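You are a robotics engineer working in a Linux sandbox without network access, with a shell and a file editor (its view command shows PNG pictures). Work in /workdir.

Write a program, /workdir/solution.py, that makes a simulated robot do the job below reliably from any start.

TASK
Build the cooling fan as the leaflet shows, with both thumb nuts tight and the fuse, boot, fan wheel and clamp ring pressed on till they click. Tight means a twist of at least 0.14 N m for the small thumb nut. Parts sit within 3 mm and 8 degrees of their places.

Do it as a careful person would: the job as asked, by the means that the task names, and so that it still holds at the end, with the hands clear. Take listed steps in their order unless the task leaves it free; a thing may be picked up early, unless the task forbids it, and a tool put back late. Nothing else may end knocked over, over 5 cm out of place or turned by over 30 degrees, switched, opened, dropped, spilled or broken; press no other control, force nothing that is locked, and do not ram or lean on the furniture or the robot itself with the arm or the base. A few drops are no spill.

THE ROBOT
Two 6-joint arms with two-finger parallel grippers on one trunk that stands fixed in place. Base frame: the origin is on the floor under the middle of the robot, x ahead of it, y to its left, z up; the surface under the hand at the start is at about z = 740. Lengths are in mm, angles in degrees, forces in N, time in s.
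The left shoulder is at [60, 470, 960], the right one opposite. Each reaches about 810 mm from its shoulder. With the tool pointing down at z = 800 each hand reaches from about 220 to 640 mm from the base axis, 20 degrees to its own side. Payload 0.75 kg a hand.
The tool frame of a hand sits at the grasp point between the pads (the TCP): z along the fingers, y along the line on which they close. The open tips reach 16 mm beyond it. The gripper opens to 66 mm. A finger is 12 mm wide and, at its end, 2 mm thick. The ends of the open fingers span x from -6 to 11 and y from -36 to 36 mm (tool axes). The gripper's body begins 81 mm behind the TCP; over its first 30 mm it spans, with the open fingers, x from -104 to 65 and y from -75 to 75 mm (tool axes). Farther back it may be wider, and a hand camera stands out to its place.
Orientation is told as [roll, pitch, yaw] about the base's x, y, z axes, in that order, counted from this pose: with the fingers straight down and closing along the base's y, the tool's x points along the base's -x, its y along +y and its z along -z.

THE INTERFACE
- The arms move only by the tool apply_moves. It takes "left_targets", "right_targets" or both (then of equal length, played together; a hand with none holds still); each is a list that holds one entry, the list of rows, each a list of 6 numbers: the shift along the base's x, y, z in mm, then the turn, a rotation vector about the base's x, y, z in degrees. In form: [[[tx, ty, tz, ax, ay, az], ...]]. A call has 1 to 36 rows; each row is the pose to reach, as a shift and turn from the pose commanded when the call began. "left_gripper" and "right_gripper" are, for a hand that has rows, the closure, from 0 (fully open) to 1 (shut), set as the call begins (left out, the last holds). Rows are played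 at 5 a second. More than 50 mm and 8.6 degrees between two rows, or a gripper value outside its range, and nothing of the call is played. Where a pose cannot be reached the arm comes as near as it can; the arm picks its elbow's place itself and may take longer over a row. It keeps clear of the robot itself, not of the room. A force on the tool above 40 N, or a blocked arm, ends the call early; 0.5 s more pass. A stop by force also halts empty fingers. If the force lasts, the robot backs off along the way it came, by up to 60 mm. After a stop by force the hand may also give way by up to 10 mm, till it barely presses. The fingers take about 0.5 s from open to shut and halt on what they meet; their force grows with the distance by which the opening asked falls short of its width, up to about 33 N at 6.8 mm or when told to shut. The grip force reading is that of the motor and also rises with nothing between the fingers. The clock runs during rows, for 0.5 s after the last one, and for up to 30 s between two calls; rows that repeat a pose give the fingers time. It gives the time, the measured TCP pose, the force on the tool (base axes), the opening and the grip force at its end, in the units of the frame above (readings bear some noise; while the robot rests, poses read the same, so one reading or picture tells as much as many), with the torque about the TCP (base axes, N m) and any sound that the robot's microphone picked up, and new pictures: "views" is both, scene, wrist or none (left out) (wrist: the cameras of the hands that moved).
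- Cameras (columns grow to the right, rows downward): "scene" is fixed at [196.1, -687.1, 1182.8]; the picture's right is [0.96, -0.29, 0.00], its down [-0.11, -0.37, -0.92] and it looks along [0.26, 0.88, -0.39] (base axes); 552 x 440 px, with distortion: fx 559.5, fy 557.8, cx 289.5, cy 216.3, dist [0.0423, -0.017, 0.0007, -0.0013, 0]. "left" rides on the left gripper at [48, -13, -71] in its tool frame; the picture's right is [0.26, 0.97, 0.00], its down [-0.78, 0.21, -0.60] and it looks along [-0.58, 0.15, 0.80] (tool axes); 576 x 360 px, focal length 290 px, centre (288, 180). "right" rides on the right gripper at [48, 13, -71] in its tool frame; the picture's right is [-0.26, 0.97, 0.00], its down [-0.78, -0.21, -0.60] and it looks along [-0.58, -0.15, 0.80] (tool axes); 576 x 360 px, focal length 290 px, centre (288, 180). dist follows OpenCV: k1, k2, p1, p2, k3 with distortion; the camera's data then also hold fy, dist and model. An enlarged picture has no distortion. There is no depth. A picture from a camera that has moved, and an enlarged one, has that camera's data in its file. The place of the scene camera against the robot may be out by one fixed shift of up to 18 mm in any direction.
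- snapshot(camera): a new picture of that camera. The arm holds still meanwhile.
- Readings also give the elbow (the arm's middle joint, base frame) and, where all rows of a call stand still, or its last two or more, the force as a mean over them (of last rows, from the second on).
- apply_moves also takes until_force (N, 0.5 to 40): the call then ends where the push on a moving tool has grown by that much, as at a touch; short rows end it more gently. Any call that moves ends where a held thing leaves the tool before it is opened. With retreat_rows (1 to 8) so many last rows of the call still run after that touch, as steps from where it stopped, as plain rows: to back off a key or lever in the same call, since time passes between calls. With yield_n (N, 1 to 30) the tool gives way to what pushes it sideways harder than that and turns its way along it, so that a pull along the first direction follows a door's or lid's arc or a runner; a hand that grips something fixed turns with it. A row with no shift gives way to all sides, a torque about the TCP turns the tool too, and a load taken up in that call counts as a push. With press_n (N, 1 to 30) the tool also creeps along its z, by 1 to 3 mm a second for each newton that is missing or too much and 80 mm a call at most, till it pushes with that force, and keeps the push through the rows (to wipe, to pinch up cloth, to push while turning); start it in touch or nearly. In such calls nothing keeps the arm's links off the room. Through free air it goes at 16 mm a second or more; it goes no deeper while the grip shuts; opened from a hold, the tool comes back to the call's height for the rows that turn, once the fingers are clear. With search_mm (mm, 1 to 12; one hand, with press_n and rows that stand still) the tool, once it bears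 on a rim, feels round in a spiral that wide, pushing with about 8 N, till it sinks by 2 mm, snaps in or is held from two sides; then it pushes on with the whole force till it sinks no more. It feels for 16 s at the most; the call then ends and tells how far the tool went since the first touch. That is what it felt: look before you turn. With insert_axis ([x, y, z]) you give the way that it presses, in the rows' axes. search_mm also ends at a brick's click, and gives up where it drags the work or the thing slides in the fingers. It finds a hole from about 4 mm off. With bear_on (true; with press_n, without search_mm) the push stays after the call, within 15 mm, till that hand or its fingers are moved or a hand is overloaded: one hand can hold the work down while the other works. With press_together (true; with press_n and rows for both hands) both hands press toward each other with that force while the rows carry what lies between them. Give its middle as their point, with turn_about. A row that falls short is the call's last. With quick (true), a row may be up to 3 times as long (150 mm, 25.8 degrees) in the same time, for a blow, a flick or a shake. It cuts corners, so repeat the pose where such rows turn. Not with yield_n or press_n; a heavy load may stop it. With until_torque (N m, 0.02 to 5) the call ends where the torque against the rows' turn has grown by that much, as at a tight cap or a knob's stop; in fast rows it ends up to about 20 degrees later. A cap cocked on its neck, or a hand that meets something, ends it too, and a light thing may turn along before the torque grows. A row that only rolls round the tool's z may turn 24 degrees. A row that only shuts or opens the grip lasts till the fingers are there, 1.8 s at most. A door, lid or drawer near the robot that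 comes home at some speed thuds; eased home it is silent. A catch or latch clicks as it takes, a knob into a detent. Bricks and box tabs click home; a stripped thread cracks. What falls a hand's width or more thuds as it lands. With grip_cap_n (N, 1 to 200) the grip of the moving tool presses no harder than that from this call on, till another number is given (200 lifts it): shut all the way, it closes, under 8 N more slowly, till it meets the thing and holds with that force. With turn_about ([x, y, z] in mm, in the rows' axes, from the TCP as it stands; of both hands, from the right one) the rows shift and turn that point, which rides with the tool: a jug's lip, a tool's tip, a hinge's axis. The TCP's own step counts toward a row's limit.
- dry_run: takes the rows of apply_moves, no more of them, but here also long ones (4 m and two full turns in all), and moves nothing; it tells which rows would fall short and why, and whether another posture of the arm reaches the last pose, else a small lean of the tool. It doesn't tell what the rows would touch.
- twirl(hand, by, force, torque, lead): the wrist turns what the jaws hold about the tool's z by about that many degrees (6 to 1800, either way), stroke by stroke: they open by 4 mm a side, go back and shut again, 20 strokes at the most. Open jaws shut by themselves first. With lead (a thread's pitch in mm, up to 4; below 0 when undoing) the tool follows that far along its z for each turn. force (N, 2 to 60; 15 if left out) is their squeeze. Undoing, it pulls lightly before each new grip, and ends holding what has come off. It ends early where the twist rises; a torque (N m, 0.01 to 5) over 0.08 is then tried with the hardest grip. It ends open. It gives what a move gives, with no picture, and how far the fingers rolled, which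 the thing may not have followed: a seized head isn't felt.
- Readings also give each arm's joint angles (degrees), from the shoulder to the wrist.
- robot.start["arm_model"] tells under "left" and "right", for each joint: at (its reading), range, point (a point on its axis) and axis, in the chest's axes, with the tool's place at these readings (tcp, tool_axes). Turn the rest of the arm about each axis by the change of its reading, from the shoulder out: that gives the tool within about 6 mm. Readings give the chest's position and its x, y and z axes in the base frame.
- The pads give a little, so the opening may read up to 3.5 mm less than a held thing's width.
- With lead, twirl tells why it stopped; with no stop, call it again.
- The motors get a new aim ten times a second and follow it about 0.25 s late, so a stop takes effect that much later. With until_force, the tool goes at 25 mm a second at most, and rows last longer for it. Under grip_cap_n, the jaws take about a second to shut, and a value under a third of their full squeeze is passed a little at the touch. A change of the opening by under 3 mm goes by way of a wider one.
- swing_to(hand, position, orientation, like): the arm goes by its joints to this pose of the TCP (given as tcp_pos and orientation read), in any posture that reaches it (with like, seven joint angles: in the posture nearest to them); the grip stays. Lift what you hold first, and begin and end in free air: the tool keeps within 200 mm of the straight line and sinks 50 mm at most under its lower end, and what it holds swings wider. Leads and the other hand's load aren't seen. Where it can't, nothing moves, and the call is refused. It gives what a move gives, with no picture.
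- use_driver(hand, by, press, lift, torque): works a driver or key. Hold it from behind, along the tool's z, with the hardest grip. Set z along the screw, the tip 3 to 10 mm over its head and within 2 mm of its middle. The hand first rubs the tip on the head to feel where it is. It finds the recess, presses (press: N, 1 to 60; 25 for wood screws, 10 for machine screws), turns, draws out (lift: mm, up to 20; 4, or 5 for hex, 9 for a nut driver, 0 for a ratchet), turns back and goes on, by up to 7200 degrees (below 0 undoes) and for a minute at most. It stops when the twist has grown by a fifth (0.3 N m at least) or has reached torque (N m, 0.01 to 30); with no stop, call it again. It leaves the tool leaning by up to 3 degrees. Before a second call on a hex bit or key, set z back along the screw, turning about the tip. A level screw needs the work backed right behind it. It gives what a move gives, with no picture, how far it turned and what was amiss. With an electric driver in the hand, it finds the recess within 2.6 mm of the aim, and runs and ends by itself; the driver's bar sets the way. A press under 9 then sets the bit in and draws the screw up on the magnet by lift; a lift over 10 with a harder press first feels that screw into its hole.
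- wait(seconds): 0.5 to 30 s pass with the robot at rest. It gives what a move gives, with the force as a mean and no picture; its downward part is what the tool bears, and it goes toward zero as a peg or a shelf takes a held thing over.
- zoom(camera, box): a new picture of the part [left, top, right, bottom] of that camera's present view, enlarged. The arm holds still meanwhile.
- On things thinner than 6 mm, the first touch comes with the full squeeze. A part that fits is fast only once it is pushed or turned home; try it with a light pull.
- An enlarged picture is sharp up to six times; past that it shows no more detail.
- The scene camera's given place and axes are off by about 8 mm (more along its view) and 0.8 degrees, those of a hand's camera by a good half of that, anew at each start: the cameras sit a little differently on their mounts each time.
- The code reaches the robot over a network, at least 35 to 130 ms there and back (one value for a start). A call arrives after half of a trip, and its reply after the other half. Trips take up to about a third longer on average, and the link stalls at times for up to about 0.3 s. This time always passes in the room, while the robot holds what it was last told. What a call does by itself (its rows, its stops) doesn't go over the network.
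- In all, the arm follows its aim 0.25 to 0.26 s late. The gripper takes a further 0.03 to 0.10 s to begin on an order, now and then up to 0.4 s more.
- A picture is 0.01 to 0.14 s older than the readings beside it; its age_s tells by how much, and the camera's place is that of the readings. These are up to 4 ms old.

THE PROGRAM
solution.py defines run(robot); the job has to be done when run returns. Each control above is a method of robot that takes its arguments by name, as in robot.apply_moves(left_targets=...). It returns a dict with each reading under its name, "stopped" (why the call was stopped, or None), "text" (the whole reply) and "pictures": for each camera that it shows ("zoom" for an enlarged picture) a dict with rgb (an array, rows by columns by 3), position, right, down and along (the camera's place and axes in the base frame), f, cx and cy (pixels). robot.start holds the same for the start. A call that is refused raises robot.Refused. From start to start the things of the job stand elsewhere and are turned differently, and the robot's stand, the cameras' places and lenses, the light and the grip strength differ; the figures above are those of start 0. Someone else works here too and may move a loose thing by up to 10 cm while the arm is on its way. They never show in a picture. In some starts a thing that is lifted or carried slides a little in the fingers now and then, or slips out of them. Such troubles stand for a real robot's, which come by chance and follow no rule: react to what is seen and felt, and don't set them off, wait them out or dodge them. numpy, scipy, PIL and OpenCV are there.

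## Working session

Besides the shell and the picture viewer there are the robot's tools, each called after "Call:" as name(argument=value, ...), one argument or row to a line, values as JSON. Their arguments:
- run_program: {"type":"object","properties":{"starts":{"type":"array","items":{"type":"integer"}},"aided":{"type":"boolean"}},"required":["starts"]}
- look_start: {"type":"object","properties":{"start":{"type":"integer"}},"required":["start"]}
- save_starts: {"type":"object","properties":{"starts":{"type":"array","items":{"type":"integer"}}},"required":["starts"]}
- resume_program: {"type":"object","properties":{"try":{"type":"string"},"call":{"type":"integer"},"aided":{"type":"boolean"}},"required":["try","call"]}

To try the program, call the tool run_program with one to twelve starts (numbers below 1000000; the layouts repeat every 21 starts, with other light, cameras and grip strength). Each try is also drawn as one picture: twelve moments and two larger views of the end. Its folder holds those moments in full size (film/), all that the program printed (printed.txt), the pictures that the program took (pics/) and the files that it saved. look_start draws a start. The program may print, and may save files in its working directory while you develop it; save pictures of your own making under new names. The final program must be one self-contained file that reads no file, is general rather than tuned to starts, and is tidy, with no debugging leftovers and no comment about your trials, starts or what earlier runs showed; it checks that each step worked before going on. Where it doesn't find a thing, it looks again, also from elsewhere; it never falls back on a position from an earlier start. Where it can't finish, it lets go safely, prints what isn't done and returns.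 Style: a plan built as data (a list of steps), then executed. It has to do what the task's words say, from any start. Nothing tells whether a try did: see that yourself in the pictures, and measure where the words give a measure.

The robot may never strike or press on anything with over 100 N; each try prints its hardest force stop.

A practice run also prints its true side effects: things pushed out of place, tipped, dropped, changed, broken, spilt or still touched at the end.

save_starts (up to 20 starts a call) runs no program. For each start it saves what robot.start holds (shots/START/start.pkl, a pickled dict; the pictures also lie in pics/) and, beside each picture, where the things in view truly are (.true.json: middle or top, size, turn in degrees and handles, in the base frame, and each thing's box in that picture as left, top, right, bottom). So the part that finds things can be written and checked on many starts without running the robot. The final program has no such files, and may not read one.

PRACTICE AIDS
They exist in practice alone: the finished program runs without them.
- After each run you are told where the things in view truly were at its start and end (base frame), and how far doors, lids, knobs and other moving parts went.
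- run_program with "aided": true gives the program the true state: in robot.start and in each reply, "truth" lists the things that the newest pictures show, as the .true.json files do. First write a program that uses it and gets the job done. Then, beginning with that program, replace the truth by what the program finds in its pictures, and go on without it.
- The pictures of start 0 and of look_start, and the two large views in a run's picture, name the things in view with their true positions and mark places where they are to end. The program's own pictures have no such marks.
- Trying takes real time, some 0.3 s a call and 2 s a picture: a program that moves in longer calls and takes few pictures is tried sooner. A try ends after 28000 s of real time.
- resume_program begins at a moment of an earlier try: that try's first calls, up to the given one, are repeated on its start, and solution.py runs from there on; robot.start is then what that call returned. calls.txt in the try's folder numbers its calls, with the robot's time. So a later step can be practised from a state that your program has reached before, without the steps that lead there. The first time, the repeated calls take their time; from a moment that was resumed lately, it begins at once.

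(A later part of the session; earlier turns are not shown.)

```bash
cd /workdir; wc -l src/*
```

```text
    98 src/10_geom.py
   177 src/20_shape.py
   192 src/30_parts.py
    87 src/35_hand.py
   231 src/40_vision.py
   292 src/50_arm.py
   256 src/60_world.py
   213 src/65_plan.py
   310 src/70_find.py
   223 src/75_take.py
   213 src/80_skills.py
    73 src/85_nuts.py
    93 src/90_run.py
  2458 total
```

```bash
cd /workdir; cat src/65_plan.py
```

```text
# ---------------------------------------------------------------------------
# Choosing arms and holds, with stops on the table where a part has to be turned or handed over
# ---------------------------------------------------------------------------

HOVER = 42.0
STOP_COST = 9.0


@dataclass
class Hold:
    """The pose of the tool in a part's frame."""
    pose: np.ndarray
    pinch: Pinch


@dataclass
class Move:
    """An arm takes a part at start and leaves it at end, which is its seat or a stop on the way."""
    arm: Arm
    hold: Hold
    start: np.ndarray
    end: np.ndarray
    opening: float
    is_last: bool
    let_go: float


@dataclass
class Step:
    """A step of the plan; its action is called till it tells that the step is done.

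    A part goes down past some heights over its seat at which it may catch, pushed with up to force.
    It may slide the last mm by itself, or it may have to click.
    """
    task: str
    action: callable
    kind: Kind
    seat: np.ndarray
    gates: tuple = ()
    force: float = 0.0
    slides: float = 0.0
    clicks: bool = False


@functools.lru_cache(maxsize=None)
def holds_of(kind):
    return [Hold(shift(pinch.point) @ leaning(azimuth, lean) @ shift(0, 0, pinch.depth) @ inv(PADS), pinch)
            for pinch in kind.pinches for azimuth in pinch.azimuths for lean in range(-175, 181, 5)]


def backed(tool, distance):
    """Tool poses drawn back, halfway between straight up and along the fingers."""
    tool = np.array(tool)
    tool[..., :3, 3] += unit(UP - tool[..., :3, 2]) * distance
    return tool


def posture_cost(arm, tools):
    """How awkward tool poses are for an arm; infinite where they are out of its range."""
    joints = arm.joints_for(tools)
    margin = joint_margin(joints)
    cost = (np.maximum(18 - margin, 0) / 9) ** 2 + (np.maximum(55 - joints[..., 2], 0) / 18) ** 2
    cost += (joints[..., 3] / 90) ** 2 + (joints[..., 5] / 150) ** 2
    lean = np.degrees(np.arccos(np.clip(-tools[..., 2, 2], -1, 1)))
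    cost += (lean / 42) ** 3 + (np.degrees(tools[..., 2, 1]) / 15) ** 2
    return np.where(margin > 2, cost, np.inf)


def crowding(room):
    return np.inf if room < 0.3 else max(4 - room, 0) ** 2 / 2


def hand_gaps(arm, width, tools, cloud):
    return np.min([gap(arm.shape(min(width, FULL_WIDTH)), tool, cloud) for tool in tools], 0)


@functools.lru_cache(maxsize=None)
def hold_cost(kind, index, side):
    """What speaks against a hold, wherever the part is."""
    hold = holds_of(kind)[index]
    cloud = apply(inv(hold.pose), kind.shape.cloud)
    if hand_shape(hold.pinch.width + 0.6, side).distance(cloud).min() < 0.1:
        return np.inf
    return hold.pinch.cost + crowding(hand_shape(hold.pinch.width + 9, side).distance(cloud).min() + 2.5)


def table_cost(arm, kind, hold, pose, cloud):
    """The cost of taking or leaving a part that rests at a pose, and the opening to do it with."""
    tools = [backed(pose @ hold.pose, distance) for distance in (0, 5, 12, 25, HOVER)]
    options, trunk = [], min(trunk_gap(arm, joints) for joints in arm.joints_for(tools)) / 3 + 4
    for spare in (14, 8):
        floor, room = hand_gaps(arm, hold.pinch.width + spare, tools, cloud)
        own = hand_gaps(arm, hold.pinch.width + spare, tools[1:3], apply(pose, kind.shape.cloud))[1]
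        body = apply(tools[0], arm.shape().cloud[arm.shape().cloud[:, 2] < -30])
        room = min(room, trunk, own + 1, floor + 3, (body[:, 2] - ground(body, 5)).min() - 4)
        options.append((crowding(room) + (14 - spare) / 4, hold.pinch.width + spare))
        if options[0][0] < 1.5:
            break
    return min(options)


def seat_cost(arm, hold, seat, step, cloud):
    """The cost of lowering a part, letting go and drawing back, and how far above its seat to let go."""
    width, options = hold.pinch.width, [(np.inf, 0)]
    heights = np.arange(0, step.gates[0] + 9, 4.0)
    rooms = np.minimum.accumulate([min(gap(arm.shape(width), shift(0, 0, z) @ seat @ hold.pose, cloud)) for z in heights[::-1]])
    for z, room in zip(heights, rooms[::-1]):
        if z <= step.slides and z / 4 + crowding(room + 1) < min(options)[0]:
            away = [backed(shift(0, 0, z) @ seat @ hold.pose, distance) for distance in (0, 6, 14, 26, HOVER)]
            options.append((z / 4 + crowding(min(room, *hand_gaps(arm, width + 4, away, cloud) + 1) + 1), z))
    return min(options)


def free_spots(world, part):
    """Some places on the bench with room for a part."""
    others, radius = world.obstacles(part), part.shape.radius
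    others = others[others[:, 2] > ground(others) + 1][::4, :2]
    spots = np.array([(x, y, 0) for x in range(-300, 81, 20) for y in range(-380, 381, 20)], float)
    spots[:, 2] = ground(spots)
    ahead, aside = apply(inv(world.robot_base), spots)[:, :2].T
    level = ground(spots, radius + 12) == ground(spots, -radius - 12)
    free = cKDTree(others).query(spots[:, :2])[0] - radius
    merit = np.where(level & (free > 12) & (ahead > 270), 2 * np.minimum(free, 60), -1e6)
    chosen = {int(np.argmax(merit - np.hypot(ahead - x, aside - y))) for x, y in ((330, 0), (420, 0), (400, 200), (400, -200))}
    return spots[sorted(chosen)]


def stops(world, part):
    """Poses in which a part may be put down."""
    kind = part.kind
    tilts = [tilt for tilt in kind.tilts if (kind, tilt) not in ((ROTOR, 0), (NUT, 90))]
    return [kind.lying(spot, yaw, tilt) for spot in free_spots(world, part) for tilt in tilts
            for yaw in range(0, 360 // (kind.spins if tilt % 180 == 0 else 1), 30)]


def plan_move(world, part, step):
    """The first move of the cheapest way to bring a part to its seat; without a step, to bring it out of the way."""
    kind, holder = part.kind, world.holder(part)
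    holds = holds_of(kind) + ([Hold(inv(holder.held), holder.pinch)] if holder else [])
    level = turn(0, 0, heading(part.pose[:3, 2])) @ turn(0, tilt_of(part.pose), 0)
    ends = [stop for stop in stops(world, part) if step or norm(stop[:2, 3] - part.pose[:2, 3]) > 90]
    places = np.array([kind.twin(part.pose, level), *([world.base @ step.seat] if step else []), *ends])
    grips, seat = kind.twins[:, None] @ np.array([hold.pose for hold in holds]), 1 if step else None
    cloud = world.obstacles(part)

    # The cost of each (place, arm, hold, twin) by reach alone; room is checked once it is on the cheapest way.
    costs, openings = np.full((len(places), 2, len(holds), len(kind.twins)), np.inf, np.float32), {}
    for index, place in enumerate(places):
        tools = (place @ grips).swapaxes(0, 1)
        likely = (tools[..., 2, 2] < (-0.25 if index == seat else -0.5)) & (abs(tools[..., 2, 1]) < (0.75 if index == 0 else 0.25))
        tools = tools[likely]
        above = shift(0, 0, step.gates[0] + 15) @ tools if index == seat else backed(tools, HOVER)
        for number, arm in enumerate(world.arms):
            costs[index, number][likely] = np.maximum(posture_cost(arm, tools), posture_cost(arm, above))
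    if holder:
        present = 0, world.arms.index(holder), len(holds) - 1, 0
        costs[0] = costs[:, 1 - present[1], -1] = np.inf
        costs[present] = openings[present] = 0
        costs[1, :, -1] += np.inf if part.needs_new_hold else 0
    cheapest = costs.min(3).reshape(len(places), -1)

    def check(index, number, hold, twin):
        arm, pose, opening = world.arms[number], places[index] @ kind.twins[twin], 0
        cost = hold_cost(kind, hold, arm.side) if hold < len(holds_of(kind)) else 0
        if np.isinf(cost):
            costs[:, number, hold] = np.inf
        elif index == seat:
            extra, opening = seat_cost(arm, holds[hold], pose, step, cloud)
            cost += extra
        else:
            extra, opening = table_cost(arm, kind, holds[hold], pose, cloud)
            tool = pose @ holds[hold].pose
            cost = cost / 2 + extra + sum(4 for failed in part.failed_grips if index == 0 and norm(difference(tool, failed)) < 20)
        costs[index, number, hold, twin] += cost
        cheapest[:, number * len(holds) + hold] = costs[:, number, hold].min(1)
        openings[index, number, hold, twin] = opening

    for _ in range(3000):
        way = cheapest_way(cheapest, [seat] if step else range(1, len(places)))
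        if not way:
            break
        keys = [(index, *divmod(choice, len(holds))) for index, choice in way]
        keys = [(*key, int(costs[key].argmin())) for key in keys]
        unchecked = [key for key in keys if key not in openings]
        if not unchecked:
            start, end = (places[index] @ kind.twins[twin] for index, _, _, twin in keys[:2])
            return Move(world.arms[keys[0][1]], holds[keys[0][2]], start, end, openings[keys[0]], keys[1][0] == seat, openings[keys[1]])
        for key in set(unchecked):
            check(*key)
    return None


def cheapest_way(costs, goals):
    """The (place, choice) pairs of up to four moves from place 0 to one of some goals, by costs[place, choice]."""
    reached = np.where(np.arange(len(costs)) == 0, 0, np.inf)
    trail, best, way = [], np.inf, []
    for _ in range(4):
        carrying = reached[:, None] + costs
        leaving = carrying.min(0) + costs
        trail.append((carrying.argmin(0), leaving.argmin(1)))
        reached = leaving.min(1) + STOP_COST
        place = min(goals, key=reached.__getitem__)
        if reached[place] < best:
            best, way = reached[place], []
            for sources, choices in trail[::-1]:
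                choice = int(choices[place])
                way = [(int(sources[choice]), choice), (place, choice), *way]
                place = way[0][0]
        reached[[0, *goals]] = np.inf
        if best <= reached.min() + STOP_COST:
            break
    return way
```

```bash
cd /workdir; cat src/30_parts.py; cat src/35_hand.py
```

```text
# ---------------------------------------------------------------------------
# The kit. Its frame has the origin under the middle of the fan's base, on the board
# ---------------------------------------------------------------------------

SIDES = (1, -1)
TABLE = -12.0
AXIS_X, STUD_Y, STUD_TOP = -12.0, 32.0, 85.0
BOARD_X, BOARD_Y = (-147.0, 134.0), (-280.5, 280.5)
ROTOR_HOLDER = (68.5, 122.5)
# Brightness, redness and blueness of top faces, against those of the table, and how much the brightness varies.
TINTS = {"green": (-0.18, -0.23, -0.1, 0.2), "blue": (-0.3, -0.36, 0.48, 0.35), "red": (-0.65, 0.92, -0.07, 0.45),
         "black": (-1.0, 0.02, 0.03, 0.55), "white": (0.42, 0.04, 0.0, 0.27), "cream": (0.37, 0.05, -0.04, 0.25),
         "gold": (-0.1, 0.15, -0.63, 0.55), "brass": (-0.12, 0.23, -0.87, 0.75), "copper": (-0.35, 0.5, -0.43, 0.8),
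         "iron": (-0.35, 0.0, 0.02, 0.85), "steel": (0.08, 0.02, 0.0, 0.55), "gloss": (-0.8, 0.01, 0.03, 1.1)}


def marking(at, radius, z):
    """A ring that is drawn on a level face."""
    return Piece(circle(at, radius, z, (-0.01, 1), (0, 1), 0, 1.0))


def base():
    studs = [(AXIS_X, side * STUD_Y) for side in SIDES]
    return Shape(
        block((-65, 65), (-75, 75), (2, 14), "slate", 0.3, step=3),
        block((-42.2, 50.2), (-55.1, 55.1), (12, 18), "cream", step=3),
        block((20, 34), (-11.8, 11.8), (17, 32), "cream", step=2),
        *[tube(2.25, 18, 70, "steel", at, step=1.5) for at in studs],
        *[tube(2.5, 70, STUD_TOP, "steel", at, rounding=(0, 0.8)) for at in studs],
        *[tube(3.5, 12, 15.5, "steel", (56 * a, 66 * b), step=2) for a in SIDES for b in SIDES])


def board():
    mat = [(x, y, -0.3) for x, y in ((-144.5, -278.2), (132, -278.2), (132, 278.2), (-144.5, 278.2))]
    return Shape(
        block(BOARD_X, BOARD_Y, (TABLE - 0.5, -0.3), "green", 1.5, step=6),
        Piece(np.vstack([line(mat[i - 1], mat[i], step=6) for i in range(4)])),
        *[block((16.5, 87.5), (y - 4, y + 4), (0, 9), "wood", step=2) for y in (186, 236)],
        tube(7.7, 0, 10, "wood", ROTOR_HOLDER, bore=2.8, step=1.5),
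        tube(2.4, 0, 12, "wood", (59, -201), step=1.5))


BASE, BOARD = base(), board()
# The space in which the leaflet stands, behind the board and leaning back.
LEAFLET = Shape(hull([(x + 0.45 * z, y, z) for x in (144, 400) for y in (-200, 380) for z in (-30, 400)]))


def bracket(colour, legs, bar, boss, cone):
    bush = spokes(4.3, 2)
    return Shape(
        Piece(np.zeros((0, 14)), np.c_[bush * 4.3 + boss[1] * UP, bush * 0 + UP], "brass" if cone else colour),
        *[tube(7.5, 0, legs, colour, (0, side * STUD_Y), bore=2.8, rounding=(0.5, 0.5)) for side in SIDES],
        *[block((-6, 6), (6 * side, 28 * side), bar, colour, 0.8) for side in SIDES],
        tube(9.4, *boss, colour, bore=2.7, mouth=(0, cone), rounding=(0.5, 0.5)))


def stator():
    pieces = [block((-20, 20), (-40, 40), (0, 16), "iron", step=1.5), marking((0, 0), 15.7, 16),
              block((24, 51), (-17, 17), (-6.5, 22.5), "copper", 3, step=1.5),
              block((29, 47), (-18, 18), (22, 24), "cream", step=1.5)]
    for side in SIDES:
        pieces += [block((19, 46), (18 * side, 29 * side), (0, 16), "iron", step=1.5),
                   block((21, 54), (17.3 * side, 19 * side), (-8, 24), "cream", step=1.5),
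                   block((37.6, 38.4), (8.6 * side, 13.4 * side), (24, 31), "brass"),
                   marking((0, side * STUD_Y), 3, 16)]
    return Shape(*pieces)


def blade_points(blade, outward, across):
    """Points on a blade of the fan wheel; outward and across run from 0 to 1."""
    outward, across = (grid.ravel() for grid in np.meshgrid(outward, across))
    angle = np.radians(72 * blade + (4.2 * outward - 34) * (1 - across) + (16.6 + 14 * outward) * across)
    radius = 10 + 42 * outward
    return np.c_[radius * np.cos(angle), radius * np.sin(angle), 11 + 11.7 * across]


def wheel():
    pieces = [tube(10, 0, 32.1, "cream", rounding=(0, 0.4)), tube(6.05, 31, 41, "cream", rounding=(0, 0.8))]
    steps = np.linspace(0, 1, 17)
    for blade in range(5):
        rims = blade_points(blade, steps, 0), blade_points(blade, steps, 1), blade_points(blade, 1, steps)
        face = blade_points(blade, steps[1::2], steps[1::2])
        pieces.append(Piece(np.vstack([line(a, b, step=9) for rim in rims for a, b in zip(rim, rim[1:])]),
                            np.c_[face, face * 0 + UP], "cream"))
        pieces += [hull(blade_points(blade, span, (0, 0.5, 1)), slack=0.25) for span in ((0, 0.4), (0.4, 1))]
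    return Shape(*pieces)


def rotor():
    return Shape(tube(15, 10.4, 26.8, "iron", rounding=(0.8, 0.8)), marking((0, 0), 8.9, 26.8),
                 tube(2.4, 0, 82, "steel", rounding=(0.6, 0.6)))


def nut():
    return Shape(tube(11, 9, 19.1, "brass", bore=2.8, rounding=(1.5, 1.5), step=0.8), marking((0, 0), 10.1, 19.1),
                 tube(6.5, 0, 10, "brass", bore=2.9, mouth=(1.2, 0), rounding=(0.5, 0), step=0.8))


def sleeve(radius, height, colour, bore):
    return Shape(tube(radius, 0, height, colour, bore=bore, mouth=(1, 1), rounding=(0.6, 0.6), step=0.6))


def cap(colour):
    slot = [(1.2 * x, 2.8 * y, 0) for x, y in ((-1, -1), (1, -1), (1, 1), (-1, 1))]
    return Shape(block((-5.5, 5.5), (-5.5, 5.5), (0, 17), colour, 1, step=0.6),
                 Piece(np.vstack([line(slot[i - 1], slot[i], -UP, (0.01, 0.01, -1), step=0.6) for i in range(4)])))


@dataclass
class Pinch:
    """A place where the fingers can take a part, coming from one of some azimuths."""
    point: tuple
    width: float
    azimuths: tuple = (0,)
    cost: float = 0.0
    depth: float = 0.0


@dataclass(eq=False)
class Kind:
    """A kind of part. It looks the same in so many spins about its axis, can lie at these tilts and be propped up at others.

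    The crown is the height at which the fingertips can press it down, and their opening for that.
    """
    name: str
    shape: Shape
    spins: int
    tilts: tuple
    pinches: list
    crown: tuple
    reversible: bool = False
    leans: tuple = ()
    slotted: bool = False
    weight: float = 0.0

    def flips(self):
        return [np.eye(4), shift(2 * self.shape.middle[2] * UP) @ turn(0, 180, 0)][:1 + self.reversible]

    def twins(self):
        return np.array([flip @ turn(0, 0, 360 * k / self.spins) for flip in self.flips for k in range(self.spins)])

    def twin(self, pose, like):
        """Of the poses in which the part looks the same, the one that is turned most like another."""
        pose = min((pose @ flip for flip in self.flips), key=lambda twin: angle_between(twin[:3, 2], like[:3, 2]))
        between = pose[:3, :3].T @ like[:3, :3]
        spin = heading((between[0, 0] + between[1, 1], between[1, 0] - between[0, 1]))
        return pose @ turn(0, 0, spin if self.spins == ROUND else spin - wrap(spin, 360 / self.spins))

    def lying(self, spot, yaw, tilt):
        """The pose of the part as it rests on a spot."""
        pose = turn(0, 0, yaw) @ turn(0, tilt, 0) @ shift(-self.shape.middle)
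        return shift(spot - UP * apply(pose, self.shape.cloud)[:, 2].min()) @ pose

    def laid_flat(self, pose, floor):
        """The nearest pose in which the part rests on a level floor."""
        twins = [*self.twins, *(self.twins @ turn(0, 0, 90) if self.slotted else ())]
        ups = [pose[:3, :3] @ (turn(0, tilt, 0) @ twin)[2, :3] for tilt in self.tilts for twin in twins]
        middle = shift(apply(pose, self.shape.middle))
        pose = middle @ swing(max(ups, key=lambda up: up[2]), UP) @ inv(middle) @ pose
        return shift(0, 0, floor - apply(pose, self.shape.cloud)[:, 2].min()) @ pose


def ground(points, margin=0.0):
    """The height of the board or the table under some points."""
    x, y = points[..., 0], points[..., 1]
    return np.where((x > BOARD_X[0] - margin) & (x < BOARD_X[1] + margin) & (abs(y) < BOARD_Y[1] + margin), 0.0, TABLE)


def boss_pinches(height):
    return [Pinch((0, 0, height), 18.8, {90 - skew, 90 + skew}, skew / 15) for skew in (0, 10, 20)]


ROUND = 24
CAP_PINCHES = [Pinch((0, 0, 11.5), 11, (0, 90)), Pinch((0, 0, 11.5), 14.8, (45, 135), 2.0)]
GROMMET = Kind("grommet", sleeve(8, 10, "black", 2.8), ROUND, (0, 90), [Pinch((0, 0, 6.5), 16)], (10, 9.5), True, (45,))
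COLLAR = Kind("collar", sleeve(6.4, 8, "white", 2.8), ROUND, (0, 90), [Pinch((0, 0, 5.7), 12.8)], (8, 8.5), True, (45,))
RING = Kind("clamp ring", sleeve(9.8, 9, "gloss", 5.9), ROUND, (0, 90), [Pinch((0, 0, 6.2), 19.6)], (9, 15), True, (45,))
SILVER = Kind("silver bracket", bracket("steel", 12, (0, 8), (0, 10.5), 3.1), 2, (0, 90, 180), boss_pinches(6.7), (10.5, 13))
GOLD = Kind("gold bracket", bracket("gold", 18, (10, 18), (10, 21), 0), 2, (0, 90, 180), boss_pinches(16), (21, 12))
FUSE = Kind("fuse", cap("red"), 2, (0, 90, 180), CAP_PINCHES, (17, 2), slotted=True)
BOOT = Kind("boot", cap("blue"), 2, (0, 90, 180), CAP_PINCHES, (17, 2), slotted=True)
WHEEL = Kind("fan wheel", wheel(), 5, (0,),
             [Pinch((0, 0, 28.5), 20, range(0, 72, 12)), Pinch((0, 0, 37.5), 12, range(0, 72, 12), 1.5)], (41, 2), leans=(18,))
STATOR = Kind("stator", stator(), 1, (-11,), [Pinch((26, 0, 21.3), 38, (0, 180)), Pinch((26, 0, 22.6), 38, (0, 180), 0.4)],
              (16, 35), leans=(5,), weight=2.8)
ROTOR = Kind("rotor", rotor(), ROUND, (0, 90), [Pinch((0, 0, 40), 4.8, depth=2), Pinch((0, 0, 70), 4.8, depth=2)], (26.8, 14),
             weight=1.0)
NUT = Kind("thumb nut", nut(), ROUND, (0, 64, 90, 180), [Pinch((0, 0, 14.8), 22)], (19.1, 11))
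KIT = {GROMMET: 2, SILVER: 1, STATOR: 1, ROTOR: 1, COLLAR: 1, GOLD: 1, NUT: 2, FUSE: 1, BOOT: 1, WHEEL: 1, RING: 1}

# ---------------------------------------------------------------------------
# The robot's hand, in the tool frame, and the arm's kinematics
# ---------------------------------------------------------------------------

FULL_WIDTH = 66.0
FINGERTIP = np.array([3.5, 0.0, 15.8])
PADS = shift(3.5, 0.0, 13.0)
INNER_SLOPE = 0.1
TOOL_DOWN = turn(0, 180, 0)


def finger_section(width, side, back):
    """The four corners of a finger, so many mm behind its tip."""
    xs = -1.5 - 0.36 * back, 8.55 + 0.195 * back
    ys = width / 2 + INNER_SLOPE * back, width / 2 + min(1.4 + 0.453 * back, 21 + INNER_SLOPE * back)
    return np.array([(xs[i], side * ys[j], FINGERTIP[2] - back) for i, j in ((0, 0), (1, 0), (1, 1), (0, 1))])


def finger(width, side):
    tip, middle, root = (finger_section(width, side, back) for back in (0, 42, 55))
    faces = [unit(np.cross(middle[i] - tip[i], middle[(i + 1) % 4] - tip[i])) * side for i in range(4)]
    window = np.array([2.3, side * (width / 2 + INNER_SLOPE * 17.7), FINGERTIP[2] - 17.7])
    edges = [line(tip[i], middle[i], faces[i - 1], faces[i]) for i in range(4)]
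    edges += [line(tip[i], tip[i + 1], faces[i], UP) for i in (0, 2)]
    edges += [line(window, window + 24 * np.array([slope, side * INNER_SLOPE, -1]), faces[0], faces[0] + (0.01, 0, 0))
              for slope in (-0.36, 0.195)]
    return replace(hull([*tip, *root], slack=0.2), edges=np.vstack(edges))


def knuckle(width, side):
    profile = (-20, -39), (19, -39), (27, -46), (30, -52), (29, -61), (24, -81), (-18, -81), (-26, -58)
    return hull([(x, y, z) for x, z in profile for y in finger_section(width, side, FINGERTIP[2] - z)[1:3, 1]])


def box_hull(xs, ys, zs):
    return hull(list(itertools.product(xs, ys, zs)))


@functools.lru_cache(maxsize=256)
def fingers(width):
    return Shape(*[make(width, side) for make in (finger, knuckle) for side in SIDES])


@functools.lru_cache(maxsize=256)
def hand_shape(width, side):
    return Shape(
        *fingers(width).pieces,
        box_hull((-16, 22), (-76, 76), (-112, -78)),
        box_hull((20, 66), (-24 * side, -2 * side), (-94, -65)),
        box_hull((-105, -25), (-24, 24), (-150, -98)),
        box_hull((-34, 34), (-36, 36), (-230, -90)))


# Balls (x, y, z, radius) that enclose the hand.
HAND_BALLS = np.array([(3, 28, -2, 25), (3, -28, -2, 25), (2, 35, -45, 38), (2, -35, -45, 38), (3, 48, -95, 40),
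                       (3, -48, -95, 40), (45, 0, -80, 36), (-68, 0, -124, 50), (0, 0, -140, 52), (0, 0, -200, 55)], float)

UPPER_ARM, ELBOW_OFFSET, FOREARM, HAND_LENGTH = 305.85, 11.227, 300.0, 199.65


def forward(joints):
    """The tool's pose as seen from the shoulder."""
    waist, shoulder, elbow, roll, pitch, twist = joints
    return (turn(0, 0, waist) @ turn(0, shoulder + ELBOW_OFFSET, 0) @ shift(0, 0, UPPER_ARM)
            @ turn(0, elbow - ELBOW_OFFSET, 0) @ shift(0, 0, FOREARM)
            @ turn(0, 0, roll) @ turn(0, pitch, 0) @ turn(0, 0, twist) @ shift(0, 0, HAND_LENGTH))


def inverse(poses):
    """The joint angles for tool poses seen from the shoulder; the elbow comes out straight where they are too far."""
    x, y, z = np.moveaxis(poses[..., :3, 3] - HAND_LENGTH * poses[..., :3, 2], -1, 0)
    bend = np.arccos(np.clip((x * x + y * y + z * z - UPPER_ARM ** 2 - FOREARM ** 2) / (2 * UPPER_ARM * FOREARM), -1, 1))
    waist = np.arctan2(y, x)
    lean = np.arctan2(np.hypot(x, y), z) - np.arctan2(FOREARM * np.sin(bend), UPPER_ARM + FOREARM * np.cos(bend))
    forearm = Rotation.from_euler("ZY", np.stack([waist, lean + bend], -1)).as_matrix()
    wrist = np.swapaxes(forearm, -1, -2) @ poses[..., :3, :3]
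    angles = [waist, lean, bend, np.arctan2(wrist[..., 1, 2], wrist[..., 0, 2]),
              np.arccos(np.clip(wrist[..., 2, 2], -1, 1)), np.arctan2(wrist[..., 2, 1], -wrist[..., 2, 0])]
    return np.degrees(np.stack(angles, -1)) + (0, -ELBOW_OFFSET, ELBOW_OFFSET, 0, 0, 0)


def joint_rates(joints, point):
    """How a pose that rides with the tool shifts and turns, per degree of each joint."""
    here = forward(joints) @ point
    return np.array([difference(forward(joints + step) @ point, here) for step in 0.01 * np.eye(6)]).T / 0.01
```

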